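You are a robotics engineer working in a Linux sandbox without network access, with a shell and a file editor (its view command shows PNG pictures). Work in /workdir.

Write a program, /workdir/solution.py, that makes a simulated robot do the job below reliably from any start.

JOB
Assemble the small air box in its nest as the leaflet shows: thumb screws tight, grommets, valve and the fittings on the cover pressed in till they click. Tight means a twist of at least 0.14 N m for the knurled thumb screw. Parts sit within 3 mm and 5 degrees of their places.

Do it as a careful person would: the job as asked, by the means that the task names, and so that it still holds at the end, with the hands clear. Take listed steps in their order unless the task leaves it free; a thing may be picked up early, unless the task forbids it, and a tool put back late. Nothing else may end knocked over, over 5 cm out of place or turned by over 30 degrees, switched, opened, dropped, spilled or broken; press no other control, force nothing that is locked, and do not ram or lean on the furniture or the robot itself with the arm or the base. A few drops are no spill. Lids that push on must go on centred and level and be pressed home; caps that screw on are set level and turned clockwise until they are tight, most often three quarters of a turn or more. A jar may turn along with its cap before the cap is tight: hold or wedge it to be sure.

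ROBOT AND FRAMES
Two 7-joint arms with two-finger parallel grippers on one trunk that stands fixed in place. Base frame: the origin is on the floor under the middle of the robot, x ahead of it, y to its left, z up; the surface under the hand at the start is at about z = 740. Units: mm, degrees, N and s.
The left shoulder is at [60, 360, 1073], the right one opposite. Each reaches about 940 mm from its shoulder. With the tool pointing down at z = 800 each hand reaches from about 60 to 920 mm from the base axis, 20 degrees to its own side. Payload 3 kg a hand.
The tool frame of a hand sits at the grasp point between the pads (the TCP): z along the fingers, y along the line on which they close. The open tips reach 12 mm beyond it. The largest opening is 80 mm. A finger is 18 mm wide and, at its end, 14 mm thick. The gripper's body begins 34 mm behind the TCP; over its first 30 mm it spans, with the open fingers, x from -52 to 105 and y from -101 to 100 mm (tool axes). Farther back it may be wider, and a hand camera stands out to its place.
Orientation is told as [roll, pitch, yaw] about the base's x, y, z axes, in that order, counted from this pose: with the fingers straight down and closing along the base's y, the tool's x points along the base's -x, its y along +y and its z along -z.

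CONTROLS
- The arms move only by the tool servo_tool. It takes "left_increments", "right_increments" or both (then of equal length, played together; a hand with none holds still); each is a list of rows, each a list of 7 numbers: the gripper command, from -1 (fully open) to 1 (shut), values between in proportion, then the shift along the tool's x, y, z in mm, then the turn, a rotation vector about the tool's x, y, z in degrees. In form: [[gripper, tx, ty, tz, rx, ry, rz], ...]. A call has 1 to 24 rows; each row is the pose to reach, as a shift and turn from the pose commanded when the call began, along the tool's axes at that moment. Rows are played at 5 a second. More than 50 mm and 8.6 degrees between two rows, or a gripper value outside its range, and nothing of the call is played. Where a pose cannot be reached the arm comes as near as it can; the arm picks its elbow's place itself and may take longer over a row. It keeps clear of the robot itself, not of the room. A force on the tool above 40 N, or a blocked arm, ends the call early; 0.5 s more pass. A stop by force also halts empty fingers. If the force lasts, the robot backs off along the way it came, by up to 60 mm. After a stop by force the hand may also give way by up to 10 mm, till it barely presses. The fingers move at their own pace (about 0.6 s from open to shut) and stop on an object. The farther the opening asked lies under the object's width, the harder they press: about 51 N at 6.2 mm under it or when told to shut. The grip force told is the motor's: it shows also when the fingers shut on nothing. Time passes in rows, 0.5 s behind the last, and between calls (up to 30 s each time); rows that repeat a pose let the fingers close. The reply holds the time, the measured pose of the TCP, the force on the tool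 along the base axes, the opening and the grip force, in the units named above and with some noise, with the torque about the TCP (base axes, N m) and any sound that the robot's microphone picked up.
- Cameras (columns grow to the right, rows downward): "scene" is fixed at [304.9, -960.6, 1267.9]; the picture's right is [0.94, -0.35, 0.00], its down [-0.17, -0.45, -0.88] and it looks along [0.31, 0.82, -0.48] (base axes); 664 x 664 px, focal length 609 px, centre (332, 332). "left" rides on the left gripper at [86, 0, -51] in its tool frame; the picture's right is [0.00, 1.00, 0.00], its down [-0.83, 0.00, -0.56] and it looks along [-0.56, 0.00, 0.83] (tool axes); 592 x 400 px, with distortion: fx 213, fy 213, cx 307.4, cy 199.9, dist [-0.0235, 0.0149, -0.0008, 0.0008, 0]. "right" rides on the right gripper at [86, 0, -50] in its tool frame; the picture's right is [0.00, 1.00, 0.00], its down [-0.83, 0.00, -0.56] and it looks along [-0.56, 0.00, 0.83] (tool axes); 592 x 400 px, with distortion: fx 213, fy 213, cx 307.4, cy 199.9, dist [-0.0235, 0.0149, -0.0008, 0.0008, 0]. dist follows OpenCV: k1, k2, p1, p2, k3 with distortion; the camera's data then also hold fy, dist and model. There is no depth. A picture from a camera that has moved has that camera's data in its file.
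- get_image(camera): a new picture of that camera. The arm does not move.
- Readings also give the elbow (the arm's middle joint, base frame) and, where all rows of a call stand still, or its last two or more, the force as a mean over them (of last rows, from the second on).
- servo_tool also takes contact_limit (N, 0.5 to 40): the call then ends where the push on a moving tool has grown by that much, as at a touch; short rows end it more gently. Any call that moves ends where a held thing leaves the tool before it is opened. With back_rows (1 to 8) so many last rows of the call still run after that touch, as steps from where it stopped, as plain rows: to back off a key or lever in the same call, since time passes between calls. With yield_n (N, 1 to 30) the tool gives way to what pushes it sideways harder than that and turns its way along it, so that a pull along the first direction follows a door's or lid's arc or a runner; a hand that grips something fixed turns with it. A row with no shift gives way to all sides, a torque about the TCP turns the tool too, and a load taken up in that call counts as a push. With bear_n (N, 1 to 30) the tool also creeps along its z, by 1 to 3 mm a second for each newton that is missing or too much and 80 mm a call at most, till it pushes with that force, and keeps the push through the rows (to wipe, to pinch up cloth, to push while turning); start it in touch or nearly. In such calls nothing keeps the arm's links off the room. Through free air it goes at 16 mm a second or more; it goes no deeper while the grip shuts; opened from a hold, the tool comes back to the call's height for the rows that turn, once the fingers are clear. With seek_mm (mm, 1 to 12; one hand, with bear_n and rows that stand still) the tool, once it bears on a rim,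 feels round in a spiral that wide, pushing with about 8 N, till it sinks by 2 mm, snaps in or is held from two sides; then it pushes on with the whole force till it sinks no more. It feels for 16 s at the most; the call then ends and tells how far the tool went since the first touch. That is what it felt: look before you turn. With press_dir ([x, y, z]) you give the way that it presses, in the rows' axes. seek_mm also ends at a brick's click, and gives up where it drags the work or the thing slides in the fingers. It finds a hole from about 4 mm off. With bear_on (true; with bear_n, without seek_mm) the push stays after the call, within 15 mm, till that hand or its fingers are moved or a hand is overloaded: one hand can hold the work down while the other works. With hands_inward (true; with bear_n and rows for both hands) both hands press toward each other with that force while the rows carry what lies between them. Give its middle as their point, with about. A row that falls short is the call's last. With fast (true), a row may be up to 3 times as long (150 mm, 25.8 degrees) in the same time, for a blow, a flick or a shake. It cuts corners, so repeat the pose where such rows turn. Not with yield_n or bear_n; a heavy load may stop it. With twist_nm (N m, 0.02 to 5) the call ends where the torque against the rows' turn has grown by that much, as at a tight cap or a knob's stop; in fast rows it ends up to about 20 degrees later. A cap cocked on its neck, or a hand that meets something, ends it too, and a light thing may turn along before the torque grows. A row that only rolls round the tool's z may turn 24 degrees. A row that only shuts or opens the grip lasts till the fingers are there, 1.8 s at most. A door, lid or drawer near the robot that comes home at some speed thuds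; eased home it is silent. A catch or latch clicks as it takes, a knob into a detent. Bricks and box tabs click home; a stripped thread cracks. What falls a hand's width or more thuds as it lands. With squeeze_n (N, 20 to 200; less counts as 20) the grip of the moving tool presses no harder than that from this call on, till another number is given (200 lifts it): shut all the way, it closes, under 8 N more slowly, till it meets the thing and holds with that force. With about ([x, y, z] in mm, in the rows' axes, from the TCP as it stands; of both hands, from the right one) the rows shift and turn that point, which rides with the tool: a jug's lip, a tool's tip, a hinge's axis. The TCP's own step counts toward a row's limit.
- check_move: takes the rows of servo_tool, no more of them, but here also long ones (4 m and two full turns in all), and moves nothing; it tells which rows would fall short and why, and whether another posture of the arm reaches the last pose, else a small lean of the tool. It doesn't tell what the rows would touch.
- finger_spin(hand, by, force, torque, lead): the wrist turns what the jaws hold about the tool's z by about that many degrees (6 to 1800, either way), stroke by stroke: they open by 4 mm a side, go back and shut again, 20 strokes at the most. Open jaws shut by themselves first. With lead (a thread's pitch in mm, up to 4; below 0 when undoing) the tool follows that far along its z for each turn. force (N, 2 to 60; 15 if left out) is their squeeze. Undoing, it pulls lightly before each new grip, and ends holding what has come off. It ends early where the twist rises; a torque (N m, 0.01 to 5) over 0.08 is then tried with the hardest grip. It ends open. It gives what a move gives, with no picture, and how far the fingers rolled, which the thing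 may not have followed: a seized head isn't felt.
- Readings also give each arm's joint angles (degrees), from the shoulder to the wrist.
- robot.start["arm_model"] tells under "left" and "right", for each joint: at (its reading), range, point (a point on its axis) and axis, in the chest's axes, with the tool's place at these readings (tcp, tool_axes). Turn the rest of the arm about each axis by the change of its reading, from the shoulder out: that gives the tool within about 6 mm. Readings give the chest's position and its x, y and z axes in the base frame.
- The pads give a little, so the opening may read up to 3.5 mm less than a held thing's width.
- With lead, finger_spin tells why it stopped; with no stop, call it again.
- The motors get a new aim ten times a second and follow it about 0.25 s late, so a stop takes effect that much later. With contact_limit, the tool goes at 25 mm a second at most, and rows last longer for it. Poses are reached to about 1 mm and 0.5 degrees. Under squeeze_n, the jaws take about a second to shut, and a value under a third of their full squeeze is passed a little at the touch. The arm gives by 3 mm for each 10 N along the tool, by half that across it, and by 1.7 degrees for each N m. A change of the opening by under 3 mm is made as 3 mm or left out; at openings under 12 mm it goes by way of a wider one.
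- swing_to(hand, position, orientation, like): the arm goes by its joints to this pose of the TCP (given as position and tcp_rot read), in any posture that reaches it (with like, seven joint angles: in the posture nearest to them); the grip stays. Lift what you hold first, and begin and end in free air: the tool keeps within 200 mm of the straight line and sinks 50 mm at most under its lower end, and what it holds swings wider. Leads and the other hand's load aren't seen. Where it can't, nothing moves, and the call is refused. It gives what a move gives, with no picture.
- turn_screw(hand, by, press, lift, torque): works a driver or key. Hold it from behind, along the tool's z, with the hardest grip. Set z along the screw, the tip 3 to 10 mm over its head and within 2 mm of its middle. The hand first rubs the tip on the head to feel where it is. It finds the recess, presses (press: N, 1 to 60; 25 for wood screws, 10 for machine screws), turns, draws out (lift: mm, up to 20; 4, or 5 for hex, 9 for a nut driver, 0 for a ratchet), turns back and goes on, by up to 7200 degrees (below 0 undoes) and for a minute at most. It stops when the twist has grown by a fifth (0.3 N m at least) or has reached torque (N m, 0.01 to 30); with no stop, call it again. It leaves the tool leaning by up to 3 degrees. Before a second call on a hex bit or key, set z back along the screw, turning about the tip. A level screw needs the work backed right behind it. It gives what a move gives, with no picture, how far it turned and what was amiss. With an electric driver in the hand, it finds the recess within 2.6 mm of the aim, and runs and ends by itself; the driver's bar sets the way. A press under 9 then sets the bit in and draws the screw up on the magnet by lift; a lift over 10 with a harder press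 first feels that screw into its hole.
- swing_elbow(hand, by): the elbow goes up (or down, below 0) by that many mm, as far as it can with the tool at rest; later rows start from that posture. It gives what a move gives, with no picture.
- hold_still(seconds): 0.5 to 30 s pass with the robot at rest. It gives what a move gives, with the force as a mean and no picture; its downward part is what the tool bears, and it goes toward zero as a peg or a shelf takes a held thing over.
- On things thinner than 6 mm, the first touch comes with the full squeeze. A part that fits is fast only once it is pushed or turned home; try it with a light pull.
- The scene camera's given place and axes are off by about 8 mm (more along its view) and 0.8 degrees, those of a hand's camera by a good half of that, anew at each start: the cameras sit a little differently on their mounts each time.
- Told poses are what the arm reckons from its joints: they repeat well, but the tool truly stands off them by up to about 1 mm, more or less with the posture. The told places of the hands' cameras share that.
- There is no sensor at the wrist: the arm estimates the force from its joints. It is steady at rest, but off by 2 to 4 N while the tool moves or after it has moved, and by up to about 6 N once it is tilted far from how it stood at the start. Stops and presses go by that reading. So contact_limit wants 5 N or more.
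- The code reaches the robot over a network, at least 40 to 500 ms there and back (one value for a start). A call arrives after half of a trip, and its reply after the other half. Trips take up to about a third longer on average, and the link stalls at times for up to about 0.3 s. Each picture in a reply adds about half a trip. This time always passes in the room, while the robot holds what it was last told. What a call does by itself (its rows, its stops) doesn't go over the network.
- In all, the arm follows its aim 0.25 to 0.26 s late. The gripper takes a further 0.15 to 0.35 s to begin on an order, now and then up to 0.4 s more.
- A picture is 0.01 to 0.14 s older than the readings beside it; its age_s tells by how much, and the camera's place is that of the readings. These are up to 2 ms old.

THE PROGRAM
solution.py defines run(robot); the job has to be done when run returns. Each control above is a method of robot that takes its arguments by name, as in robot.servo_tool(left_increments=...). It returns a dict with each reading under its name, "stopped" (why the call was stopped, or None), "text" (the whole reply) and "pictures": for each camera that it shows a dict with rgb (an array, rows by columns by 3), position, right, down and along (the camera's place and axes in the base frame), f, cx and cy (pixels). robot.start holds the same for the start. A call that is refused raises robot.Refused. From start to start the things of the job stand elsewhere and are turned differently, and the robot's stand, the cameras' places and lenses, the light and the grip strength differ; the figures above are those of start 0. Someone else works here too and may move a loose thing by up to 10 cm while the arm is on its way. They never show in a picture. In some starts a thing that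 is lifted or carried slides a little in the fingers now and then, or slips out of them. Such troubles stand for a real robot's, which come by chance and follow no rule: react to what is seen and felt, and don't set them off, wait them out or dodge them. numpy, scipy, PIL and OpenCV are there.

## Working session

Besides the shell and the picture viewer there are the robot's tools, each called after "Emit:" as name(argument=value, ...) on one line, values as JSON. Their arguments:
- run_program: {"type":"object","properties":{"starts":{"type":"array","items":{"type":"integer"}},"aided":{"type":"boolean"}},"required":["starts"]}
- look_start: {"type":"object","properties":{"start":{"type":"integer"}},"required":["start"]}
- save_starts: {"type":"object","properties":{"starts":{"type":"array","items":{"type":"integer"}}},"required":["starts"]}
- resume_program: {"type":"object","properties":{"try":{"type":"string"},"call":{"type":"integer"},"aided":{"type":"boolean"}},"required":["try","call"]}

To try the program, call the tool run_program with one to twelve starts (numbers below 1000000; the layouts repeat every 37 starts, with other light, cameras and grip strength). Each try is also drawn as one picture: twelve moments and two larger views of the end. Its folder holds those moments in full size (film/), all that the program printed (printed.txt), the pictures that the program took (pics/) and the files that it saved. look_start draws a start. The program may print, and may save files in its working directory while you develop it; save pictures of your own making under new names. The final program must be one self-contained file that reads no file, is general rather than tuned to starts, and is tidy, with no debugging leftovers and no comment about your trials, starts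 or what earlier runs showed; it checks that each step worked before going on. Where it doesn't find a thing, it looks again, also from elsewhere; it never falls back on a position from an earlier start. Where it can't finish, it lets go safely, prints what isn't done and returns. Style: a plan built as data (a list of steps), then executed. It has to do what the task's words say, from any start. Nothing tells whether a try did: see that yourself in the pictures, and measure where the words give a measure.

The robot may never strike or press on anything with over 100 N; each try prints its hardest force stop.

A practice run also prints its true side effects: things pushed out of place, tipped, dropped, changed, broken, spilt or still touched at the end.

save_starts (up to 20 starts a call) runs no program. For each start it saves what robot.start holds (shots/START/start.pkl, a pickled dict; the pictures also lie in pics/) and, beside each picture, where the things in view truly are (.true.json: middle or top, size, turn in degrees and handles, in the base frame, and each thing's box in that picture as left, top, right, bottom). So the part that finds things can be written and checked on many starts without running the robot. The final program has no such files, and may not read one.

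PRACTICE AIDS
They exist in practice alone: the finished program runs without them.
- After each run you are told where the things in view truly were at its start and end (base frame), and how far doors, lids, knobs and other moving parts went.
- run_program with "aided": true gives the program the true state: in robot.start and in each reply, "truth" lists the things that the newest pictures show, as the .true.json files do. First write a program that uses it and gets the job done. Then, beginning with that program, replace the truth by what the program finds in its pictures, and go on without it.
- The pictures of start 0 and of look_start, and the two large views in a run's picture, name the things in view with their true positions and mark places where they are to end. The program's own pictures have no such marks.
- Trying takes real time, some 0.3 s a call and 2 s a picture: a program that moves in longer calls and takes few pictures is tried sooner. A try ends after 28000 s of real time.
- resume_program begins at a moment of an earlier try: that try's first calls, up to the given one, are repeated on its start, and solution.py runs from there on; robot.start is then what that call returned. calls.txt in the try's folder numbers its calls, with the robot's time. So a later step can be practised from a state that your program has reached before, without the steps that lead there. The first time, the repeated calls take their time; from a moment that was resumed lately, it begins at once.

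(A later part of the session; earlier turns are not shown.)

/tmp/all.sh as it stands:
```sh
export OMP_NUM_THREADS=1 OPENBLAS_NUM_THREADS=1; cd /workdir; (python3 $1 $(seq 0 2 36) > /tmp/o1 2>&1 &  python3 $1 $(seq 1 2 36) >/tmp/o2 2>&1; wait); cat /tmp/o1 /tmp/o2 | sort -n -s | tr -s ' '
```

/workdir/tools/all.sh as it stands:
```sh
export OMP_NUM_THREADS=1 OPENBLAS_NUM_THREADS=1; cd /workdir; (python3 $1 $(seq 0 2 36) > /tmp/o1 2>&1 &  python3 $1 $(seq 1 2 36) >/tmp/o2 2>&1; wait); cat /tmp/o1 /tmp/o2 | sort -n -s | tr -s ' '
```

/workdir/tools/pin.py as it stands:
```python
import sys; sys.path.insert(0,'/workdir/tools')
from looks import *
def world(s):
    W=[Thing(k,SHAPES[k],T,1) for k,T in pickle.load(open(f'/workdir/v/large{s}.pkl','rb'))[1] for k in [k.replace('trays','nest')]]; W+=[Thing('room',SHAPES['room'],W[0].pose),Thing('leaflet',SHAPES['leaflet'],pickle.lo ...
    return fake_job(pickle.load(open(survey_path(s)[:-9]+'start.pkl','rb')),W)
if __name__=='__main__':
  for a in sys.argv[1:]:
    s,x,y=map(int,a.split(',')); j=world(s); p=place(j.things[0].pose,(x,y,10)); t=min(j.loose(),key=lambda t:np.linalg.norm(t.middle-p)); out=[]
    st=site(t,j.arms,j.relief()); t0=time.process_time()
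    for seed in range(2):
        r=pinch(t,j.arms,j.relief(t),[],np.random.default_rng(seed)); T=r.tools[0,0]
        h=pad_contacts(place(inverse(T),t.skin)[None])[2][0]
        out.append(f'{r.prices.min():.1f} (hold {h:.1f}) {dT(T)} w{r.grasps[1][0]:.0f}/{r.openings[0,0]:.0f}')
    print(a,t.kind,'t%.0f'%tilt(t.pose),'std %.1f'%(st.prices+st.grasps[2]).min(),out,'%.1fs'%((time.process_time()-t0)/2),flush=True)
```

```bash
cd /workdir && sed -n 1,270p src/70_job.py
```

```text
# -------------------------------------------------------------------- the job

@dataclass(frozen=True, eq=False)
class Seat:
    """Where a part goes, in the frame of its base. Heights count from there."""
    kind: str
    base: str
    pose: np.ndarray
    entry: float            # the height at which the part meets the rim of its place
    let_go: float           # the height at which the jaws may open
    push: float = 0         # the force with which it is pushed home
    rest: float = 0         # for parts that click in: the height at which they lie before that

    def lines_up(self, other):
        return self.base == other.base and np.allclose(self.pose[:2, 3], other.pose[:2, 3])


def ring(radius, *angles):
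    return [radius * turn(Z, a + b) @ X for a in angles for b in (0, 180)]


SCREW_HEAD = 21.3
# The offsets from its aim at which a part is tried in its place, in rounds with a new look before each.
PECKS = ([0 * X] + ring(1.1, 0, 60, 120), [0 * X] + ring(1.9, 30, 90, 150), ring(0.7, 90) + ring(2.2, 0, 60, 120))


class Job(Bench):
    """Picks parts up and fits them."""

    def __init__(self, robot, wanted):
        super().__init__(robot, wanted)
        self.done, self.pressed, self.tries, self.random = set(), set(), Counter(), np.random.default_rng(0)
        self.sore, self.faults = [], Counter()      # tool poses that have failed, and how often each seat or thing has

    def seated(self, seat, above=0.0):
        return Thing(seat.kind, SHAPES[seat.kind], raised(self.the(seat.base).pose @ seat.pose, above))

    def target(self, seat, arms, choice=None, thing=None):
        end = site(self.seated(seat, seat.let_go), arms, self.relief(thing), self.sore, choice)
        end.seat = seat
        return end

    def table_sites(self, kind, arms, choice=None, as_it_is=None):
        """Sites on the bare table where a part can be set down."""
        (x, y), relief = self.the("housing").pose[:2, 3], self.relief()
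        box, count = ((x - 240, x + 200, y - 600, y + 600), 4) if HANDLING[kind].large else ((x - 200, x + 100, y - 450, y + 450), 2)
        return [site(thing, arms, relief, self.sore, choice, HANDLING[kind].rights, price)
                for spot in free_spots(kind, self.arms, relief, box, count)
                for thing, price in resting(kind, spot, as_it_is) if relief.at(thing.skin, 10).max() == TABLE]

    def stops(self, kind):
        """Pairs of sites for setting a part down and taking it up again: on the table, or in a free hole of the trays."""
        relief = self.relief()
        stops = [(down, site(down.thing, self.arms, relief, self.sore)) for down in self.table_sites(kind, self.arms)]
        for hole, yaw in itertools.product(HANDLING[kind].holes, range(0, 360, 30)):
            seat = Seat(kind, "nest", flat(*hole, yaw), 8, 2)
            thing = self.seated(seat)
            if relief.at(thing.middle, 26) < thing.pose[2, 3] + seat.entry + 3 and not self.the("nest").shape.blocks(
                    place(seat.pose, thing.shape.skin), 1).any():
                stop = site(thing, self.arms, relief, self.sore)
                stop.seat = seat
                stops.append((stop, stop))
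        return stops

    def way(self, thing, seat, toll=2.0):
        """The moves that take a part to its seat. Without a seat, or from a tight spot, the one that takes it into the open."""
        rolls = HANDLING[thing.kind].rolls if thing.pose[2, 3] < TABLE + 1.2 and tilt(thing.pose) < 8 else (0,)
        start, lying = [site(thing, self.arms, self.relief(), self.sore, rolls=rolls)], thing.pose[:3, :3]
        ends = [self.target(seat, self.arms, None, thing)] if seat else self.table_sites(thing.kind, self.arms)
        way = cheapest_way(start, ends)
        if seat and not (way and way[0].price < 3 + toll):
            way = cheapest_way(start, ends, self.stops(thing.kind), toll)
        if tilt(thing.pose) > 150 and thing.kind in ("bush", "screw"):      # it stands on its head, and is let go so that it topples
            lying = turn(X, 118)
            way = way or cheapest_way(start, self.table_sites(thing.kind, self.arms, None, lying))
        effort = way[0].effort if way else np.inf
        if effort > 5.5 and thing.shape.radius < 50:
            tight = pinch(thing, self.arms, self.relief(thing), self.sore, self.random)
            if tight.prices.min() + 2.5 < effort:
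                return cheapest_way([tight], self.table_sites(thing.kind, self.arms, tight.grasps, lying)) or way
        return way

    def choose(self, seat):
        """The part that is easiest to take to a seat, and an arm for it."""
        def price(move):
            thing = move.start.thing
            return min(move.price, move.start.prices.min() + 6, 99) - 3 * thing.score + 5 * self.caged(thing)

        relief, end = self.relief(), self.target(seat, self.arms)
        move = min((Move(site(thing, self.arms, relief, self.sore), end) for thing in self.loose(seat.kind)), key=price)
        return move.start.thing, self.arms[move.arm] if move.price < np.inf else self.nearer_arm(move.start.thing.middle)

    def find(self, seat):
        """The part for a seat, seen from close by. One in doubt is taken only if the whole bench shows no better."""
        for _ in range(2):
            for _ in itertools.chain([None], self.search(seat.kind)):
                while self.loose(seat.kind):
                    thing, arm = self.choose(seat)
                    if self.examine(arm, thing) and not self.uncage(thing):
                        return thing
            self.refuted.clear()
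            self.obscure.add(seat.kind)
        raise DeadEnd(f"no {seat.kind} is to be seen")

    @staticmethod
    def grip(arm, kind, width):
        """Closes the jaws on a part, on a hard one by stages so as not to jolt it. False if it isn't about that wide."""
        handling = HANDLING[kind]
        if handling.soft:
            return arm.squash(width)
        for opening in (width + 3.2, width - 0.2):
            if 12 < opening < arm.asked - 3:
                arm.jaws(opening, squeeze_n=handling.squeeze)
        arm.jaws(0, squeeze_n=handling.squeeze)
        return arm.grip_force > 3.5 and width - 4.5 < arm.opening < width + 2.5

    def take(self, move):
        """Grips a part and lifts it."""
        arm, thing = self.arms[move.arm], move.start.thing
        self.travel(arm, raised(move.take, 35), move.opening)
        seen = fit(thing, [arm.look()], self.beside(thing), (5, 3, 2, 1.5), SLIDING, thing)
        self.sore.append(move.take)
        if seen.score < 0.15:
            self.faults[thing] += 1
            if self.faults[thing] > 1:
                self.refute(thing)
            raise Setback(f"the {thing.kind} is not where it was")
        tool = shifted(move.take, 0.75 * (seen.middle - thing.middle))
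        arm.settle(raised(tool, 28))
        if arm.feel(tool) > 2:
            raise Setback(f"the hand met something on its way to the {thing.kind}")
        as_planned = self.grip(arm, thing.kind, move.width)
        if not (as_planned or move.start.pinched and arm.opening > 3 and arm.grip_force > 3.5):
            arm.jaws(move.opening)
            raise Setback(f"the jaws did not close on the {thing.kind} as planned")
        self.things.remove(thing)
        arm.held = thing.at(shifted(inverse(move.grasp), (tool - arm.pose)[2, 3] * arm.pose[2, :3]))
        arm.width, arm.gripped = move.width if as_planned else arm.opening + 1, arm.opening
        self.heard -= CLICKS
        arm.move(raised(arm.pose, 35), speed=70)
        self.check_load(arm, arm.look())
        self.sore.pop()
        return arm

    def check_load(self, arm, view):
        """Measures how the held part lies between the jaws."""
        held = arm.held
        slides = [held.pose] + [shifted(held.pose, d * way) for d in (-3, 3, 7) for way in (Z, -arm.pose[2, :3])] \
            + [twisted(held.pose, turn(Y, a), 7 * Z) for a in (-14, 14)]
        squashes = [1] + [(arm.opening + 1) / arm.width] * bool(8 < arm.opening < arm.width - 2.5)
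        fits = [fit(held.at(T), [view.from_tool(squash)], (), (4, 3, 2, 1.5), IN_JAWS, held.at(T))
                for T in slides for squash in squashes]
        best = max(fits, key=lambda t: t.score * (1.2 if t in fits[:len(squashes)] else 1))
        if not arm.holding or arm.gripped < 3 and best.score < 0.2:
            raise Lost(f"the {held.kind} is not in the hand")
        arm.held = best if best.score > 0.2 else held

    @staticmethod
    def grasp(arm):
        """The choice of grasps of a loaded hand: the one it has, and dearer ones close to it for borderline cases."""
        near = [np.eye(4)] + [twisted(frame(-1.2 * Z), turn(Y, lean), 8 * Z) for lean in (0, -4, 4)]
        return inverse(arm.held.pose) @ near, np.full(4, arm.width), np.array([0, 12, 13, 13])

    def release(self, arm, opening):
        thing, arm.held = arm.held.at(arm.pose @ arm.held.pose), None
        self.things.append(thing)
        arm.jaws(opening)
        arm.move(raised(arm.pose, 25), speed=70)
        return thing

    def set_down(self, arm, end=None):
        """Sets the held part on the table: at a planned site if that will do, else at the easiest."""
        kind, choice = arm.held.kind, self.grasp(arm)
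        sites = [site(end.thing, [arm], self.relief(), self.sore, choice, HANDLING[kind].rights)] if end else []
        if not sites or sites[0].prices.min() > 8:
            sites += self.table_sites(kind, [arm], choice, (arm.pose @ arm.held.pose)[:3, :3])
        best = min((Move(s, s) for s in sites), key=lambda move: move.price, default=None)
        if not best or best.price == np.inf:
            raise Setback(f"there is no place for the {kind}")
        self.sore.append(best.give)
        self.travel(arm, raised(best.give, 14))
        arm.feel(raised(best.give, -2))
        self.sore.pop()
        return self.release(arm, best.opening)

    def insert(self, arm, seat, base=None):
        """Puts the held part into its place and lets it go. The base is looked at from there, unless it is given."""
        known, hover, hidden = self.the(seat.base), seat.entry + 14, bool(base)
        target = self.target(seat, [arm], self.grasp(arm))
        move = Move(target, target)
        if move.price == np.inf:
            raise Setback(f"the {seat.kind} can't be fitted with this grasp")
        base, home = base or known, inverse(known.pose) @ raised(move.give, -seat.let_go) @ inverse(move.grasp)
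        shallow = seat.rest > seat.entry - 4        # its height doesn't tell whether it is in: that has to be felt for

        def tool(above, aside=0 * X):
            return shifted(base.pose @ home @ inverse(arm.held.pose), above * Z + turn(Z, heading(move.give)) @ aside)

        def high():
            return arm.pose[2, 3] - tool(0)[2, 3]

        def sinks(**options):
            touch = high()
            arm.bear(18, 4, **options)
            return high() < min(touch - 1.5, seat.entry + 1)

        def goes_in(aside):
            arm.settle(tool(high(), aside))
            arm.feel(tool(seat.let_go - 1.5, aside), 6 if seat.kind in LARGE else 11)
            if high() < min(seat.let_go + 2, seat.entry - 2) or shallow and (sinks() or sinks(seek_mm=3)):
                if seat.kind == "screw":        # it draws the cover into line with the housing
                    off = ((self.the("housing").pose - known.pose) @ seat.pose)[:3, 3] * (1, 1, 0)
                    arm.settle(shifted(tool(high(), aside), off))
                    known.pose = shifted(known.pose, off)
                return True
            arm.move(raised(arm.pose, max(seat.entry + 3 - high(), 3)))
            return False

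        self.travel(arm, tool(hover))
        for pecks in PECKS:
            for _ in range(3):
                view = arm.look()
                self.check_load(arm, view)
                base = base if hidden else self.sighted(known, [view])
                miss = gap(arm.pose, tool(hover))
                arm.settle(tool(hover))
                if miss[0] < 1.5 and miss[1] < 2:
                    break
            arm.feel(tool(seat.entry + 3))
            if any(map(goes_in, [0 * X] if shallow else pecks)) and not (seat.kind == "screw" and self.has_slid(arm)):
                return self.release(arm, move.opening)
            arm.move(raised(arm.pose, hover - high()), speed=70)
        self.sore.append(tool(seat.let_go))
        raise Setback(f"the {seat.kind} does not go in")

    def has_slid(self, arm):
        """Whether the held part has given way between the jaws."""
        before = arm.held
        self.check_load(arm, arm.look())
        moved = gap(before.pose, arm.held.pose)[0] > 3.5 or angle(before.pose[:3, 2], arm.held.pose[:3, 2]) > 8
        return moved and arm.held.score > 0.35

    def locate(self, thing, seat):
        """Looks how a part lies on its base. False if it is off its seat."""
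        arm = next((arm for arm in self.arms if not arm.parked), self.nearer_arm(thing.middle))
        views = self.look_round(arm, thing.skin[::len(thing.skin) // 30], (140, 180, 230), 3, self.relief(thing))
        base, seen = self.the(seat.base), fit(thing, views, self.beside(thing))
        if seen.score < 0.2:
            raise Setback(f"the {thing.kind} is not in its place")
        thing.pose = base.pose @ inverse(self.sighted(base, views).pose) @ seen.pose
        if not self.lies_in(thing, seat):
            return False
        thing.pose = flat(*thing.pose[:2, 3], self.seated(seat).pose[2, 3], heading(thing.pose))
        return True

    def locate_base(self, seat):
        self.locate(*next((thing, its) for its, thing in self.fitted.items() if its.kind == seat.base))

    def lies_in(self, thing, seat):
        """Whether a part lies in a seat, if not yet pressed home."""
        symmetry, offset = HANDLING[seat.kind].symmetry, inverse(self.seated(seat).pose) @ thing.pose
        offset[2, 3] -= np.clip(offset[2, 3], 0, seat.rest)
        distance, turned = min((gap(flat(0, 0, 0, k * 360 / symmetry), offset) for k in range(symmetry)), key=lambda g: g[1])
        return distance < 2 and (tilt(offset) < 8 if symmetry > 2 else turned < (1.5 if thing.shape.radius > 50 else 4))

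    def set_aside(self, thing):
        if self.examine(self.nearer_arm(thing.middle), thing):
            self.carry(thing, None)
```

```bash
cd /workdir && sed -n 271,500p src/70_job.py; cat exp/debug.py
```

```text
    def riders(self, thing):
        """The small loose parts that lie within a thing's outline."""
        outline = cv2.convexHull(thing.skin[:, :2].astype("f4"))
        return [t for t in self.loose() if t.kind in SMALL and max(cv2.pointPolygonTest(outline, tuple(p[:2]), True) for p in t.skin[::5]) > 1]

    def caged(self, thing):
        """Whether a part lies low in a cell of the grid, where the fingers can hardly get at it."""
        return tilt(thing.pose) > 15 and thing.skin[:, 2].min() < TABLE + 4 and any(thing in self.riders(t) for t in self.loose("grid"))

    def uncage(self, thing):
        """Frees a caged part by lifting the grid away. False if it isn't caged, or if that can't be done."""
        if not self.caged(thing) or self.faults["grid"] > 2 or not self.way(self.the("grid"), None):
            return False
        self.faults["grid"] += 1
        grid = self.the("grid")
        for rider in self.riders(grid):
            if not self.caged(rider):
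                self.set_aside(rider)
        self.set_aside(grid)
        return True

    def clear_off(self, thing):
        for rider in self.riders(thing):
            self.set_aside(rider)

    def drag(self, thing):
        """Draws a part out of a tight spot, or into easier reach. False if there is no way to do so."""
        found = stroke(thing, self.arms, self.relief(thing), self.sore, self.random)
        if found:
            arm, tool, shift = found
            self.sore.append(tool)
            self.travel(arm, raised(tool, 14), 0)
            if arm.feel(raised(tool, -3)) < 6:
                start = arm.pose
                arm.play(between(start, shifted(start, shift), 5), contact_limit=15)
                thing.pose = shifted(thing.pose, (arm.pose - start)[:3, 3] * (0.8, 0.8, 0))
            arm.move(raised(arm.pose, 25), speed=70)
            self.forget(thing)
            next(self.search(thing.kind))
        return bool(found)

    def make_room(self, thing):
        """Sets aside the nearest loose thing that may be in the way of the hand."""
        def distance(other):
            return np.linalg.norm(other.skin - thing.middle, axis=1).min()

        for other in sorted((t for t in self.loose() if t is not thing and distance(t) < 160), key=distance):
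            if self.way(other, None):
                return self.set_aside(other)

    def carry(self, thing, seat):
        """Takes a part to its seat, by way of the table if one grasp won't do, and gives it as it lies then."""
        for toll in range(2, 14, 2):
            way = self.way(thing, seat, toll)
            failures = sum(np.linalg.norm(tool[:3, 3] - thing.middle) < 30 for tool in self.sore)
            if (not way or way[0].effort > 4 and failures % 3 == 2) and self.drag(thing):
                raise Setback(f"the {thing.kind} had to be drawn into the open first")
            if not way:
                if seat:
                    self.make_room(thing)
                raise Setback(f"there was no way to grip the {thing.kind}")
            arm, end = self.arms[way[0].arm], way[0].end
            if seat and end.seat is seat:
                base = None
                if seat.kind in LARGE:      # it will hide its base, so that is looked at first
                    self.travel(arm, raised(way[0].give, 60), 80)
                    base = self.sighted(self.the(seat.base), [arm.look()])
                return self.insert(self.take(way[0]), seat, base)
            thing = self.insert(self.take(way[0]), end.seat) if end.seat else self.set_down(self.take(way[0]), end)
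            if not self.examine(self.arms[way[len(way) > 1].arm], thing) and seat:
                raise Setback(f"the {thing.kind} is not where it was set down")
            if not seat:
                return thing
        raise Setback(f"the {thing.kind} does not come to lie as needed")

    def fit_part(self, seat):
        """Finds a part and puts it in its place. One that lies there already is left, unless that has been tried."""
        thing = next((t for t in self.loose(seat.kind) if self.faults[seat] < 2 and self.lies_in(t, seat)), None)
        if not thing:
            self.clear_off(self.seated(seat))
            thing = self.find(seat)
            if thing.kind in LARGE:
                self.clear_off(thing)
            thing = self.carry(thing, seat)
        if thing.shape.radius > 50 and not self.locate(thing, seat):        # the others are checked in later steps
            raise Setback(f"the {seat.kind} does not lie true")
        self.fitted[seat] = thing

    def unfit(self, arm, seat, why):
        """Takes note that a part is not in its place after all, and that the one under it has to be checked."""
        self.faults[seat] += 1
        self.pressed.discard(seat)
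        self.done -= {step for step in self.done if step.seat is seat
                      or step.action is Job.press and step.seat.lines_up(seat)}
        self.examine(arm, self.fitted.pop(seat))
        return Setback(why)

    def inspect(self, seat):
        """Looks whether a part is still in its seat."""
        thing, relief = self.fitted[seat], self.relief(self.fitted[seat])
        arm, top = self.nearer_arm(thing.middle), thing.skin[thing.skin[:, 2] > thing.skin[:, 2].max() - 7]
        views = self.look_round(arm, top[::len(top) // 30], (125, 155, 195), 2, relief)
        seen = judged(fit(thing, views, self.beside(thing), (4, 3, 2, 1.5), LEVEL), views, self.beside(thing), relief)
        if seen.score < 0.12 or gap(seen.pose, thing.pose)[0] > 4:
            raise self.unfit(arm, seat, f"the {seat.kind} has left its place")

    def stance(self, tools, opening, thing):
        """The best arm and the best of some tool poses for working on a thing; no pose if there is no room."""
        relief, prices = self.relief(thing), []
        for arm in self.arms:
            postures, room = arm.chain.solve(np.concatenate([tools, [arm.pose]]))[0], arm.chain.leeway(tools)
            prices.append(abs(postures[:-1] - postures[-1]).max(1) / 300 + 3 * (arm is not self.nearer_arm(thing.middle))
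                          + np.where(room > 0, 5 * (1 - room / 40).clip(0) ** 2, np.inf))
        prices += relief.crowding(tools, BODY, BODY_GRADES) + relief.crowding(tools, finger_points(opening), FINGER_GRADES) \
            + angle(tools[:, :3, 2], -Z) / 4
        arm, k = np.unravel_index(np.argmin(prices), prices.shape)
        return self.arms[arm], tools[k] if prices[arm, k] < np.inf else None

    def press(self, seat):
        """Pushes a part home with the shut fingertips, harder and harder till it has clicked. A grommet may bear its bush."""
        upper = next((other for other in self.fitted if other.kind == "bush" and other.lines_up(seat)), seat)
        thing, home = self.fitted[upper], self.seated(upper)
        top = place(home.pose, (0, 0, thing.shape.skin[:, 2].max()))
        arm, tool = self.stance(fingertips(top, (0, -12, 12, -24, 24)), 0, thing)
        if tool is None or self.relief(thing).at(top) > top[2]:     # it was pressed before, and has since been built over
            return
        if seat in self.pressed:
            self.inspect(upper)
        self.travel(arm, raised(tool, seat.entry + 5), 0)
        high = arm.feel(raised(tool, -4)) - 4
        if -3 < high < seat.rest + 3:
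            arm.bear(seat.push, 8)
            for pace in (1, 2.5, 4.5) if upper.rest else ():
                if not (self.heard & CLICKS or seat.rest > 3 and seat in self.pressed) or arm.pose[2, 3] - tool[2, 3] > 3:
                    arm.bear(15)
                    arm.play([raised(arm.pose, -depth) for depth in np.arange(pace, 16, pace)])
                    arm.bear(8)
            high = arm.pose[2, 3] - tool[2, 3]
        arm.move(raised(tool, 25), speed=70)
        leeway = 3.5 if seat.rest and self.heard & CLICKS else 2.4
        self.heard -= CLICKS
        if abs(high) > leeway:
            raise self.unfit(arm, upper, f"the {upper.kind} does not sit as deep as it should")
        thing.pose = home.pose
        self.pressed.add(seat)

    def grip_screw(self, screw):
        """Closes the jaws on the head of a screw. Gives the arm, and whether they have it."""
        arm, head = self.stance(fingertips(place(screw.pose, (0, 0, 43.5 - TIP)), [0]), 32, screw)
        if head is None:
            raise Setback("there is no room for the hand at a screw")
        self.travel(arm, raised(head, 25), 32)
        nest = self.the("nest")     # aiming by the nest, the jaws draw the box to the middle of its play
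        head = shifted(head, 0.7 * (place(self.sighted(nest, [arm.look()]).pose @ inverse(nest.pose), screw.middle) - screw.middle) * (1, 1, 0))
        arm.settle(raised(head, 18))
        if arm.feel(head) < 3:
            arm.settle(head)
            if self.grip(arm, "screw", SCREW_HEAD):
                return arm, True
        arm.jaws(32)
        return arm, False

    def start_screw(self, seat):
        """Spins a screw half way in, so that the cover can still give to the others."""
        screw = self.fitted[seat]
        screw.pose = raised(self.the("housing").pose @ COVER.pose @ seat.pose, -0.5)
        arm, gripped = self.grip_screw(screw)
        if not gripped:
            raise self.unfit(arm, seat, "a screw does not stand in its hole")
        roll = arm.joints[6]
        arm.spin(900)
        arm.jaws(32)
        arm.roll_to(roll)
        screw.pose = raised(screw.pose, -2)

    def tighten(self, seat):
        """Spins a screw down onto the cover, and gives it a last turn with the hardest grip."""
        screw = self.fitted[seat]
        arm, gripped = self.grip_screw(screw)
        roll = arm.joints[6]
        if not (gripped and any(arm.spin(1800) for _ in range(4))):
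            arm.jaws(32)
            arm.roll_to(roll)
            raise Setback("a screw does not draw down")
        screw.pose[2, 3] = self.seated(seat, -5.5).pose[2, 3]
        for _ in range(6):
            arm.jaws(32)
            arm.roll_to(roll)
            self.grip(arm, "screw", SCREW_HEAD)
            arm.jaws(0, squeeze_n=200)
            arm.play([arm.pose @ flat(0, 0, 0, a) for a in range(3, 46, 3)], twist_nm=0.3)
            if "torque" in arm.trouble:
                arm.play([arm.pose @ flat(0, 0, 0, a) for a in range(3, 19, 3)])
                return arm.jaws(32)
        arm.jaws(32)
        raise Setback("a screw does not get tight")

    def hands_clear(self):
        for arm in self.arms:
            self.park(arm)

    def lay_down(self, arm):
        """Gets rid of a load: on a free spot if it can, else where the hand is."""
        for _ in range(3):
            try:
                arm.play(between(arm.pose, raised(arm.pose, 20), 14))
                self.check_load(arm, arm.look())
                return self.set_down(arm)
            except Setback as setback:
                if isinstance(setback, Lost) or not arm.held:
                    return
        arm.feel(raised(arm.pose, TABLE - arm.pose[2, 3]))
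        self.release(arm, arm.opening + 12)

    def recover(self):
        """After a setback: hands up, and what they hold back on the table. What they have lost is looked for at once."""
        for arm in self.arms:
            load = arm.held
            if load:
                self.lay_down(arm)
            if arm.pose[2, 3] < TABLE + 160:
                arm.play(between(arm.pose, raised(arm.pose, 30), 14))
            if arm.held:
                self.last_seen[load.kind], arm.held = place(arm.pose, load.middle), None
                self.refuted.clear()
                next(self.search(load.kind))

    def review(self):
        """Looks over the whole bench again."""
        self.take_stock(self.look_over(self.whole, 225, 40, self.arms), self.whole)

# ======================= development only =======================
import pickle,time,os,resource,sys
np.set_printoptions(precision=1,suppress=True,linewidth=200)
SEIS=os.path.exists('/workdir/SEIS')
CAP=4500
LOG=open('log.txt','w'); ST=dict(call=0,job=None,views=[],step=-1)
def log(*a):
    j=ST['job']; t=max(x.reply['t'] for x in j.arms) if j else 0
    print(f'[{ST["call"]} {t:.0f}s]',*a,file=LOG,flush=True)
class Counting:
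    def __init__(s,r): s.r=r; s.start=r.start; s.Refused=r.Refused
    def __getattr__(s,n):
        def f(**k):
            ST['call']+=1; r=getattr(s.r,n)(**k)
            if n.startswith('swing'): log('     ',n)
            if r.get('heard'): log('     heard',r['heard'])
            if r.get('stopped') and 'changed by as much' not in r['stopped']: log('     stopped:',r['stopped'][:200])
            for key in r:
                if 'out of reach' in key and n!='swing_elbow': log('     ',key,r[key],r.get(key.split()[0]+'_joint angles'))
            for side in ('left','right'):
                q=r.get(side+'_joint angles')
                if q is not None and (abs(q[2])>90)!=ST.get(side,False): ST[side]=abs(q[2])>90; log('      posture',side,q)
            return r
        return f
def loc(p): return place(inverse(ST['job'].the('housing').pose),p)
def dT(T):
    R=T[:3,:3]; l=angle(R[:,2],-Z); return f"{'u' if R[2,0]>0 else 'd'}{l:.0f}"+(f"r{abs(angle(R[:,1],Z)-90):.0f}" if abs(R[2,1])>.1 else '')+f"y{heading(T@frame(R=DOWN)):.0f}"
def dt(t): return f'{t.kind}{t.middle} t{tilt(t.pose):.0f} s{t.score:.2f}'
def wrap(cls,name,before=None,after=None):
    f=getattr(cls,name)
    @functools.wraps(f)
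    def g(*a,**k):
        c=before(*a,**k) if before else None
        r=f(*a,**k)
        if after: after(c,r,*a,**k)
        return r
    setattr(cls,name,g)
def _look(c,v,arm):
    j=ST['job']; v.call=ST['call']
    ST['views'].append(dict(call=ST['call'],side=arm.side,tool=arm.told,opening=arm.opening,mount=(arm.rig.mount,arm.rig.offset),who=sys._getframe(2).f_code.co_name,
        things=[(t.kind,t.pose.astype('f4')) for t in j.things],held=arm.held and (arm.held.kind,arm.held.pose)))
    with open('looks.pkl','ab') as f: pickle.dump(ST['views'].pop(),f)
wrap(Arm,'look',after=_look)
wrap(Arm,'feel',after=lambda c,r,arm,T,*a:log(f'    feel {r:.1f} z{arm.pose[2,3]:.1f} xy{(arm.pose-T)[:2,3]}','touch' if arm.trouble else ''))
wrap(Arm,'bear',lambda arm,*a,**k:arm.pose,lambda c,r,arm,*a,**k:log(f'    bear{a[:2]}{k or ""} d{(arm.pose-c)[:3,3]} z{arm.pose[2,3]:.1f} F{arm.force}'))
wrap(Arm,'read',after=lambda c,r,arm,rep:(setattr(arm,'force',np.array(rep[arm.side+'_force'])),'fingers rolled' in rep and log('    spin',rep['fingers rolled'],f'z{arm.pose[2,3]:.1f}','other',rep[('left' if arm.side=='right' else 'right')+'_force'])))
wrap(Bench,'take_stock',lambda j,*a:list(j.things),lambda c,r,j,v,*a:log(f'  stock({len(v)} views):',*[dt(t) for t in j.things if t not in c],'| missing',[k for k in j.wanted if j.missing(k)]))
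wrap(Bench,'look_over',lambda j,box,*a:log('  look over',np.round(box)))
wrap(Bench,'measured',after=lambda c,r,j,t,v:log('  measured',dt(r),'local',loc(r.middle),'moved %.1f %.0f'%(np.linalg.norm(r.middle-t.middle),angle(r.pose[:3,2],t.pose[:3,2])),f'(was s{t.score:.2f})'))
wrap(Bench,'examine',after=lambda c,r,j,arm,t:r or log('  REFUTED',dt(t)))
wrap(Bench,'sighted',after=lambda c,r,j,t,v:(t.kind in('housing','cover','nest') or len(v)==1) and log(f'    sighted {t.kind} {(r.pose-t.pose)[:3,3]} {heading(r.pose)-heading(t.pose):.1f} s{r.score:.2f} n{len(v)}' if r is not t else f'    sighted {t.kind} FAILED'))
wrap(Job,'way',after=lambda c,r,j,*a:log('  way',r and ' > '.join(f'{"LR"[m.arm]}{"*"*m.start.pinched} w{m.width:.0f}/{m.opening:.0f} {dT(m.take)}-{dT(m.give)} t{tilt(m.end.thing.pose):.0f}{"H"*bool(m.end.seat)} ({m.effort:.1f}/{m.price:.1f})' for m in r)))
wrap(Job,'check_load',lambda j,arm,v:arm.held,lambda c,r,j,arm,v:log(f'    load {arm.held.middle-c.middle} {rotvec(arm.held.pose[:3,:3]@c.pose[:3,:3].T)}',f's{arm.held.score:.2f}' if arm.held is not c else 'NOFIT',f'w{arm.opening} gf{arm.grip_force}'))
wrap(Job,'grip',after=lambda c,r,arm,k,w:log(f'    grip {bool(r)} w{arm.opening}/{w:.1f} gf{arm.grip_force}')); Job.grip=staticmethod(Job.grip)
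wrap(Job,'insert',lambda j,arm,s,b=None:log('  insert'))
wrap(Job,'set_down',lambda j,*a:log('  set_down'))
wrap(Job,'release',after=lambda c,r,j,*a:log('  released at',loc(r.pose[:3,3]),'tilt %.1f'%tilt(r.pose)))
wrap(Job,'lies_in',after=lambda c,r,j,t,s:sys._getframe(2).f_code.co_name=='locate' and log('  seat',t.kind,(inverse(j.seated(s).pose)@t.pose)[:3,3],'tilt %.1f yaw %.2f'%(tilt(t.pose),(heading(inverse(j.seated(s).pose)@t.pose)+90)%180-90)))
_stroke=stroke
def stroke(t,*a):
    r=_stroke(t,*a); log('  stroke',r and (r[0].side,dT(r[1]),r[1][:3,3]-t.middle,r[2])); return r
wrap(Arm,'unwind',lambda a:log('  unwind',a.joints))
wrap(Job,'has_slid',after=lambda c,r,j,a:r and log('  SLID'))
wrap(Job,'uncage',lambda j,t:j.caged(t) and log('  CAGED'))
wrap(Job,'stance',after=lambda c,r,j,*a:log('  stance',r[0].side,r[1] is not None and dT(r[1])))
def _play(c,r,arm,poses,*a,**k):
    if sys._getframe(2).f_code.co_name=='drag': log('    dragged',(arm.pose-c)[:3,3],arm.force,arm.trouble[:40])
    if sys._getframe(2).f_code.co_name=='<listcomp>' or sys._getframe(2).f_code.co_name=='squash': log(f'      squash {arm.asked:.1f} w{arm.opening} gf{arm.grip_force}')
    if sys._getframe(2).f_code.co_name=='tighten': log(f'    turn {heading(c)-heading(arm.pose):.0f} tz{-arm.torque[2]:.2f} gf{arm.grip_force}')
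wrap(Arm,'play',lambda arm,*a,**k:arm.pose,_play)
wrap(Arm,'jaws',after=lambda c,r,arm,o,**k:sys._getframe(2).f_code.co_name=='tighten' and log(f'    jaws {o} tz{-arm.torque[2]:.2f}'))
def seis(tag):
    if not ST.get('aided'): return
    p=ST['job'].arms[0].robot.get_image(camera='scene'); t=p['truth']; t=t['things'] if isinstance(t,dict) else t
    ST['job'].heard|={w for w in CLICKS|{'pop'} if w in str(p.get('heard'))}
    H=ST['job'].the('housing').pose
    f=lambda n,g:' '.join(g(x,place(inverse(H),np.array(x['centre'],float))) for x in sorted(t,key=lambda x:x['centre']) if n in x['name'] and np.linalg.norm((np.array(x['centre'])-H[:3,3])[:2])<135)
    log('      truth',tag,'bu',f('bush',lambda x,p:f"z{x['centre'][2]:.0f}y{x['yaw']:.0f}"),'gr',f('grommet',lambda x,p:f"{x['centre'][2]:.0f}"),'sc',f('screw',lambda x,p:"%.0f,%.0f,%.0f"%tuple(x['centre'])+f"t{x.get('tilt')}"),'co',f('cover',lambda x,p:"%.0f,%.0f,%.0f"%tuple(x['centre'])),'ho',f('housing',lambda x,p:"%.0f,%.0f"%tuple(x['centre'][:2])))
wrap(Job,'grip_screw',after=lambda *a:seis('grip')); wrap(Arm,'spin',after=lambda *a:seis('spin'))
wrap(Job,'insert',after=lambda *a:GROUP or seis('insert'))
_print=print
def print(*a,**k):
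    if 'file' not in k: log('!!',*a)
    _print(*a,**k)
SEATS=list(dict.fromkeys(s.seat for s in PLAN if s.seat))
_judged=judged
def judged(*a):
    r=_judged(*a)
    if sys._getframe(1).f_code.co_name=='inspect': log('  inspected',dt(r),loc(r.pose[:3,3]))
    return r
try: START=int(os.getcwd().split('start')[-1])
except ValueError: START=0
GROUP={9:'A',8:'B',7:'C'}.get(START//100000)      # stress runs: parts are dropped on purpose
KINDS={'A':('grommet','bush','baffle','valve'),'B':('grid','filter','cover','screw','bung','elbow','sensor','straightener','cap'),'C':('baffle','valve','grid','filter','cover','straightener','cap')}.get(GROUP)
NAME={'grid':'grid','filter':'filter','cap':'cap'}
RNG=np.random.default_rng(START)
def truth_of(kind):
    if not ST.get('aided'): return
    p=ST['job'].arms[0].robot.get_image(camera='scene'); t=p['truth']; t=t['things'] if isinstance(t,dict) else t
    log('      TRUTH',*[f"{x['name']}{loc(np.array(x['centre'],float)).round()}t{x.get('tilt')}" for x in t if kind in x['name']])
if GROUP:
    CAP=2300; ATTEMPTS=5; _follow=Arm.follow
    def follow(arm,poses,opening=None):
        if arm.held and ST.get('drop')==arm.held.kind and sys._getframe(1).f_code.co_name=='go':
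            ST['drop']=None; k=min(int(RNG.uniform(0.1,1.25)*len(poses)),len(poses)); poses=poses+poses[-1:]*3; w=arm.opening+10
            arm.play(poses[:max(k-6,1)]); rows=arm.rows(poses[max(k-6,1):k+3])
            for r in rows[arm.side+'_increments'][-3:]: r[0]=1-w/40
            arm.read(arm.robot.servo_tool(**rows)); arm.jaws(w); log('  DROPPED',arm.held.kind,'at',loc(place(arm.pose,arm.held.middle)),f'{k}/{len(poses)-3}'); truth_of(arm.held.kind)
            raise Lost('dropped on purpose')
        return _follow(arm,poses,opening)
    Arm.follow=follow
def state(j):
    ix=j.things.index
    return dict(things=[(t.kind,t.pose,t.score) for t in j.things],seats=[(SEATS.index(s),ix(t),0) for s,t in j.fitted.items()],mounts=[(a.rig.mount,a.rig.offset) for a in j.arms],sore=j.sore,last=j.last_seen,call=ST['call'],start=ST['start'],done=[PLAN.index(s) for s in j.done],heard=[j.heard])
def restore(j,d):
    j.things=[Thing(k,SHAPES[k],T,s) for k,T,s in d['things'] for k in [k.replace('trays','nest')]]; j.fitted={SEATS[s]:j.things[t] for s,t,a in d['seats']}; j.last_seen=d['last']; j.done={PLAN[m] for n in d['done'] for m in ([n] if n<14 or int(RESUME[0][:3])>42 else {14:[14,15,16,17],15:[18,19,20,21]}.get(n,[n+6]))}
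    j.heard.update(*d['heard']); j.pressed={s.seat for s in j.done if s.action is Job.press}
    for a,m in zip(j.arms,d['mounts']): a.rig.mount,a.rig.offset=m
def run(robot):
    d=RESUME and pickle.load(open(f'/workdir/runs/{RESUME[0]}/state{RESUME[1]}.pkl','rb'))
    if d: robot.start={**d['start'],**robot.start}; ST['call']=d['call']
    ST['start']={k:v for k,v in robot.start.items() if k not in('pictures','truth')}
    job=Job(Counting(robot),Counter(s.seat.kind for s in PLAN if s.action is Job.fit_part)); ST['job']=job; tries=job.tries
    if d: restore(job,d)
    ST['aided']='truth' in robot.start or SEIS
    if GROUP: job.done|={s for s in PLAN if s.seat and (s.seat.kind not in KINDS or s.action in(Job.start_screw,Job.tighten,Job.inspect) or s.seat in SCREWS[2:])}; dropped=set()
    while (to_do:=[s for s in PLAN if s not in job.done]) and tries[to_do[0]]<ATTEMPTS:
        step=to_do[0]; n=PLAN.index(step)
        if n>=STOP or job.arms[0].reply['t']>CAP or job.arms[1].reply['t']>CAP or os.path.exists('stop') or os.path.exists('../stop'): break
        if n and not os.path.exists(f'state{n}.pkl'): job.arms[0].play([job.arms[0].pose]); pickle.dump(state(job),open(f'state{n}.pkl','wb'))
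        if GROUP and step.action is Job.fit_part and step not in dropped:
            dropped.add(step); ST['drop']=step.seat.kind if RNG.random()<(1 if step.seat.kind=='baffle' else 0.6) else None
        log(f'STEP {n} {step.action.__name__} {step.seat.kind if step.seat else ""} try {tries[step]+1} cpu {time.process_time():.0f}'); attempt(job,step)
        if GROUP and step.seat and step not in job.done and tries[step]>=ATTEMPTS and step.seat is not COVER:
            log('!! GIVEN UP',step); truth_of(step.seat.kind); job.done|={s for s in PLAN if s.seat and s.seat.lines_up(step.seat) and s.seat.kind not in LARGE or s is step}
        if n>1 and not GROUP and step.action not in (Job.inspect,Job.locate_base): seis('')
        if n==0: log('leaflet',[(loc(t.pose[:3,3]),round(t.score,2)) for t in job.things if t.kind=='leaflet'],'mounts',*[(a.rig.mount[:3,3],rotvec(a.rig.mount[:3,:3]),a.rig.offset) for a in job.arms])
    if to_do: attempt(job,PLAN[-1])
    print(f'FAILED at {n}' if to_do else 'DONE',f't={job.arms[1].reply["t"]:.0f} cpu={time.process_time():.0f} mem={resource.getrusage(0).ru_maxrss/1e3:.0f}')
```

```bash
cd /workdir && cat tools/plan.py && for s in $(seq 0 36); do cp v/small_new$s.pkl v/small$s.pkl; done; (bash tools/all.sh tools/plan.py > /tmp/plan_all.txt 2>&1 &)
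```

```text
from pin import *
import os
np.set_printoptions(precision=0)
for s in map(int,sys.argv[1:]):
    j=world(s); t0=time.process_time(); out=[]; H=j.things[0].pose
    for step in PLAN[1:-1]:
        seat=step.seat
        if step.action is not Job.fit_part: continue
        if not j.loose(seat.kind): out.append('none '+seat.kind); continue
        t,arm=j.choose(seat); tag=f'{seat.kind[:4]} {place(inverse(H),t.middle).round()} t{tilt(t.pose):.0f}: '; show=False
        if j.caged(t):
            g=j.the('grid')
            for r in j.riders(g):
                if not j.caged(r): w=j.way(r,None); tag+=f'[rider {r.kind} {w and w[0].price:.1f}]'; r.pose=w[0].end.thing.pose
            w=j.way(g,None); tag+=f'CAGED {w and round(w[0].price)} ;; '; show=not w
            if w: g.pose=w[0].end.thing.pose
        for n in range(3):
            way=j.way(t,seat)
            if not way:
                r=stroke(t,j.arms,j.relief(t),[],j.random); tag+=f'NOWAY {r and (dT(r[1]),r[2])} ;; '; show=True
                if not r: break
                t.pose=shifted(t.pose,r[2]); continue
            tag+=dway(way[:1])+' ;; '
            show|=way[0].price>9 or way[0].effort>6.5
            if way[0].end.seat is seat: break
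            t.pose=way[0].end.thing.pose
        if show: out.append(tag)
        t.pose=j.seated(seat).pose; j.fitted[seat]=t
    print(s,'%.0fs'%(time.process_time()-t0),' | '.join(o for o in out if o),flush=True)
```

```bash
cd /workdir && cat tools/sum.py tools/pic.py tools/L.sh tools/looks.py tools/ed.py; cat /tmp/t1.py
```

```text
import sys,glob,re
for d in sorted(glob.glob(f'/workdir/runs/{sys.argv[1]}_start*'),key=lambda d:int(d.split('start')[1])):
    s=int(d.split('start')[1]); out=[]; step=''; n=dict(peck=0,over=0,swing=0,down=0)
    try: L=open(d+'/log.txt').read().split('\n')
    except: continue
    for l in L:
        m=re.search(r'STEP (\d+) (\w+) (\w*)',l)
        if m: step=f'{m[1]}{m[3][:4]}'
        c=l[1:].split(' ')[0]
        if '!!' in l: out.append(f'{step}@{c} '+re.sub(r'^\w+: ','',l.split('!! ')[1]))
        elif 'REFUTED' in l: out.append(f'{step}@{c} REF')
        elif 'heard' in l and 'snap' not in l: out.append(f'{step}@{c} '+l.split(']')[1].strip())
        elif 'out of reach' in l or 'left the tool' in l: out.append(f'{step}@{c} '+('reach' if 'reach' in l else 'LEFT'))
        n['over']+='look over' in l; n['swing']+='swing' in l; n['down']+='set_down' in l
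    print(f'== {s} (L{s%37}) at {step} {L[-2][:14] if len(L)>1 else ""} over{n["over"]} swing{n["swing"]} down{n["down"]}:',' | '.join(out))
from looks import *; import os
# pic.py RUN CALL.. : pictures (with models) taken at or after these calls; prefix z = zoom on held/nearest thing
run=sys.argv[1]; L=looks(run); ims=[]
for a in sys.argv[2:]:
    z=a[0] in 'zn'; c=int(a.lstrip('zn')); x=next(x for x in L if x['call']>=c); v=view_of(x); T=things_of(x); h=held_of(x)
    f=h or min((t for t in T if t.kind not in FIXED),key=lambda t:np.linalg.norm((t.middle-x['tool'][:3,3])[:2]))
    im=overlay(v,[] if a[0]=='n' else [f],focus=f,size=400,pad=2.2,gain=1.4) if z else overlay(v,[t for t in T if t.kind not in SCENERY]*bool(os.environ.get('OV'))+[h]*bool(h and os.environ.get('OV')),focus=f,s=1,gain=1.4)
    cv2.putText(im,f"{x['call']} {x['who']}",(2,14),0,0.5,(0,255,255),1); ims.append(im)
mont(ims,4 if z else 3,'v/b.png',1)
L () 
{ 
    awk -v a=$2 -v b=$3 '{c=substr($1,2)+0; if(c>=a&&c<=b) print}' runs/$1/log.txt | grep -av swing_elbow | cut -c1-${4:-170}
}
from dev import *
import json
def looks(run):
    d=sorted(glob.glob(f'/workdir/runs/{run}*'))[0]; out=[]
    with open(d+'/looks.pkl','rb') as f:
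        while True:
            try: x=pickle.load(f)
            except EOFError: break
            x['dir']=d; out.append(x)
    P=sorted((p for p in glob.glob(d+'/pics/*.png') if re.search(r'/\d+_(left|right).png',p) and '/000_' not in p),key=lambda p:int(p.split('/')[-1].split('_')[0]))
    for x,p in zip(out,P[max(len(P)-len(out),0):] if len(P)>len(out)+1 else P): x['png']=p
    return out
def view_of(x,mount=None):
    p=x['png']; j=json.load(open(p[:-4]+'.json')); j['rgb']=cv2.imread(p)[...,::-1].copy()
    v=View(j,rig_of(x['mount']) if mount is None else mount,x['tool'],x['opening']); v.call=x['call']; v.who=x['who']; v.side=x['side']
    if 'told' in x: v.told=x['told']
    return v
def things_of(x): return [Thing(k,SHAPES[k],T.astype(float),1) for k,T in x['things'] for k in [k.replace('trays','nest')]]
def held_of(x): return x['held'] and Thing(x['held'][0],SHAPES[x['held'][0]],shifted(x['tool'],rig_of(x['mount']).offset)@x['held'][1])
def dT(T):
    R=T[:3,:3]; l=angle(R[:,2],-Z); return f"{'u' if R[2,0]>0 else 'd'}{l:.0f}"+(f"r{abs(angle(R[:,1],Z)-90):.0f}" if abs(R[2,1])>.1 else '')+f"y{heading(T@frame(R=DOWN)):.0f}"
def dway(r): return r and ' > '.join(f'{"LR"[m.arm]}{"*"*m.start.pinched} w{m.width:.0f}/{m.opening:.0f} {dT(m.take)}-{dT(m.give)} t{tilt(m.end.thing.pose):.0f}{"H"*bool(m.end.seat)} ({m.effort:.1f}/{m.price:.1f})' for m in r)
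def fake_job(start,things):
    j=Job(SimpleNamespace(start=start),Counter(s.seat.kind for s in PLAN if s.action is Job.fit_part)); j.things=things; return j
def job_at(run,call):
    x=[x for x in looks(run) if x['call']<=call][-1]; return fake_job(pickle.load(open(sorted(glob.glob(x['dir']+'/state*.pkl'))[0],'rb'))['start'],things_of(x))
def dsite(s):
    p=(s.prices+s.grasps[2]).min(0); out={}
    for k in np.argsort(p):
        if p[k]<np.inf: G=s.grasps[0][k]; out.setdefault((round(s.grasps[1][k]),round(np.degrees(np.arctan2(G[2,0],-G[2,2])))),round(p[k],1))
    return ' '.join(f'w{w}a{a}:{v}' for (w,a),v in sorted(out.items()))
import re
class Ed:
    def __init__(s,p): s.p='/workdir/'+p; s.s=open(s.p).read()
    def __enter__(s): return s
    def __exit__(s,e,*a):
        if not e: open(s.p,'w').write(s.s)
    def sub(s,a,b):
        assert s.s.count(a)==1,(s.s.count(a),a); s.s=s.s.replace(a,b)
    def method(s,name,new):
        m=re.search(r'    def %s\(.*?(?=\n    def |\n    @|\n\n\S|\Z)'%name,s.s,re.S); assert m,name
        s.s=s.s[:m.start()]+new.lstrip('\n')+s.s[m.end():] if new else s.s[:m.start()]+s.s[m.end()+1:]
    def func(s,name,new):
        m=re.search(r'^def %s\(.*?\n(?=\n\n\S|\n?\Z)'%name,s.s,re.S|re.M); assert m,name
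        s.s=s.s[:m.start()]+new.lstrip('\n')+s.s[m.end():] if new else s.s[:m.start()]+s.s[m.end()+2:]
import sys; sys.path.insert(0,'/workdir/tools')
from pin import *
np.set_printoptions(precision=0,suppress=True)
for run,call,kind in (('053_start900004',796,'baffle'),('053_start900021',594,'baffle'),('053_start900021',682,'baffle'),('053_start900030',690,'baffle'),('052_start149',852,'bush'),('053_start900035',1245,'grid')):
    j=job_at(run,call); t=min(j.loose(kind),key=lambda t:-int(tilt(t.pose)>30)); t0=time.process_time()
    r=stroke(t,j.arms,j.relief(t),[],j.random); t1=time.process_time()
    print(run,call,t.middle,place(inverse(j.things[0].pose),t.middle),'t%.0f'%tilt(t.pose),'axisY',t.pose[:3,1],r and (r[0].side,dT(r[1]),r[1][:3,3]-t.middle,r[2]),'%.1fs'%(t1-t0))
    print('   ',dsite(site(t,j.arms,j.relief()))[:200]); print('   ',dway(j.way(t,BAFFLE if kind=='baffle' else None)))
```

```bash
cd /workdir && sleep 570; cat /tmp/o1 /tmp/o2 | sort -n -s | cut -c1-420
```

```text
0 73s 
1 70s 
2 54s 
3 54s 
4 68s 
5 82s baff [330. 315.  11.] t0: R w12/26 u27r27y-91-u0y-180 t0H (8.1/8.1) ;; 
6 81s scre [243. 266.   8.] t75: NOWAY ('u45y-105', array([-16., -89.,   0.])) ;; R w21/35 d26r14y136-u53y-90 t0H (2.4/3.2) ;;  | bung [263. 245.   9.] t98: NOWAY ('d15y30', array([ 16., -89.,   0.])) ;; NOWAY () ;; 
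7 84s grom [-50.  81.   9.] t46: L* w19/28 d12y171-d11y-158 t46 (8.0/10.4) ;; L w22/36 u32r11y-63-d15y-90 t0H (0.9/1.5) ;; 
8 40s 
9 53s none bush
10 32s 
11 83s 
12 40s 
13 62s 
14 53s 
15 57s 
16 66s baff [272. 315.  11.] t0: R w39/53 u60y-137-d12y90 t72 (11.4/14.0) ;; L w39/53 u57y-90-d15y-90 t0H (5.1/6.7) ;; 
```

```bash
cd /workdir && sleep 560; cat /tmp/o1 /tmp/o2 | sort -n -s | tail -n +18 | cut -c1-420; cat tools/pin.py
```

```text
17 24s 
18 63s 
19 92s sens [229. 356.   9.] t90: R* w40/51 u51y-114-u50y106 t90 (6.7/7.5) ;; R w40/54 u30y150-u30y-0 t90 (0.6/0.8) ;; R w40/54 u52y180-d37y90 t0H (1.7/2.1) ;; 
20 90s 
21 51s 
22 49s 
23 38s 
24 48s 
25 34s 
26 53s 
27 80s 
28 42s 
29 48s 
30 63s 
31 101s 
32 62s 
33 93s 
34 71s none cap
36 65s 
import sys; sys.path.insert(0,'/workdir/tools')
from looks import *
def world(s):
    W=[Thing(k,SHAPES[k],T,1) for k,T in pickle.load(open(f'/workdir/v/large{s}.pkl','rb'))[1] for k in [k.replace('trays','nest')]]; W+=[Thing('room',SHAPES['room'],W[0].pose),Thing('leaflet',SHAPES['leaflet'],pickle.load(open(f'/workdir/v/leaf{s}.pkl','rb')))]; W+=[Thing(k,SHAPES[k],T,sc) for k,T,sc in pickle.load(open(f'/workdir/v/small{s}.pkl','rb'))]
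    return fake_job(pickle.load(open(survey_path(s)[:-9]+'start.pkl','rb')),W)
if __name__=='__main__':
  for a in sys.argv[1:]:
    s,x,y=map(int,a.split(',')); j=world(s); p=place(j.things[0].pose,(x,y,10)); t=min(j.loose(),key=lambda t:np.linalg.norm(t.middle-p)); out=[]
    st=site(t,j.arms,j.relief()); t0=time.process_time()
    for seed in range(2):
        r=pinch(t,j.arms,j.relief(t),[],np.random.default_rng(seed)); T=r.tools[0,0]
        h=pad_contacts(place(inverse(T),t.skin)[None])[2][0]
        out.append(f'{r.prices.min():.1f} (hold {h:.1f}) {dT(T)} w{r.grasps[1][0]:.0f}/{r.openings[0,0]:.0f}')
    print(a,t.kind,'t%.0f'%tilt(t.pose),'std %.1f'%(st.prices+st.grasps[2]).min(),out,'%.1fs'%((time.process_time()-t0)/2),flush=True)
```

```bash
cd /workdir; pgrep -af plan.py; cat /tmp/plan_all.txt | cut -c1-420 | grep -v 's $'
```

```text
5 82s baff [330. 315. 11.] t0: R w12/26 u27r27y-91-u0y-180 t0H (8.1/8.1) ;; 
6 81s scre [243. 266. 8.] t75: NOWAY ('u45y-105', array([-16., -89., 0.])) ;; R w21/35 d26r14y136-u53y-90 t0H (2.4/3.2) ;; | bung [263. 245. 9.] t98: NOWAY ('d15y30', array([ 16., -89., 0.])) ;; NOWAY () ;; 
7 84s grom [-50. 81. 9.] t46: L* w19/28 d12y171-d11y-158 t46 (8.0/10.4) ;; L w22/36 u32r11y-63-d15y-90 t0H (0.9/1.5) ;; 
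9 53s none bush
16 66s baff [272. 315. 11.] t0: R w39/53 u60y-137-d12y90 t72 (11.4/14.0) ;; L w39/53 u57y-90-d15y-90 t0H (5.1/6.7) ;; 
19 92s sens [229. 356. 9.] t90: R* w40/51 u51y-114-u50y106 t90 (6.7/7.5) ;; R w40/54 u30y150-u30y-0 t90 (0.6/0.8) ;; R w40/54 u52y180-d37y90 t0H (1.7/2.1) ;; 
34 71s none cap
```

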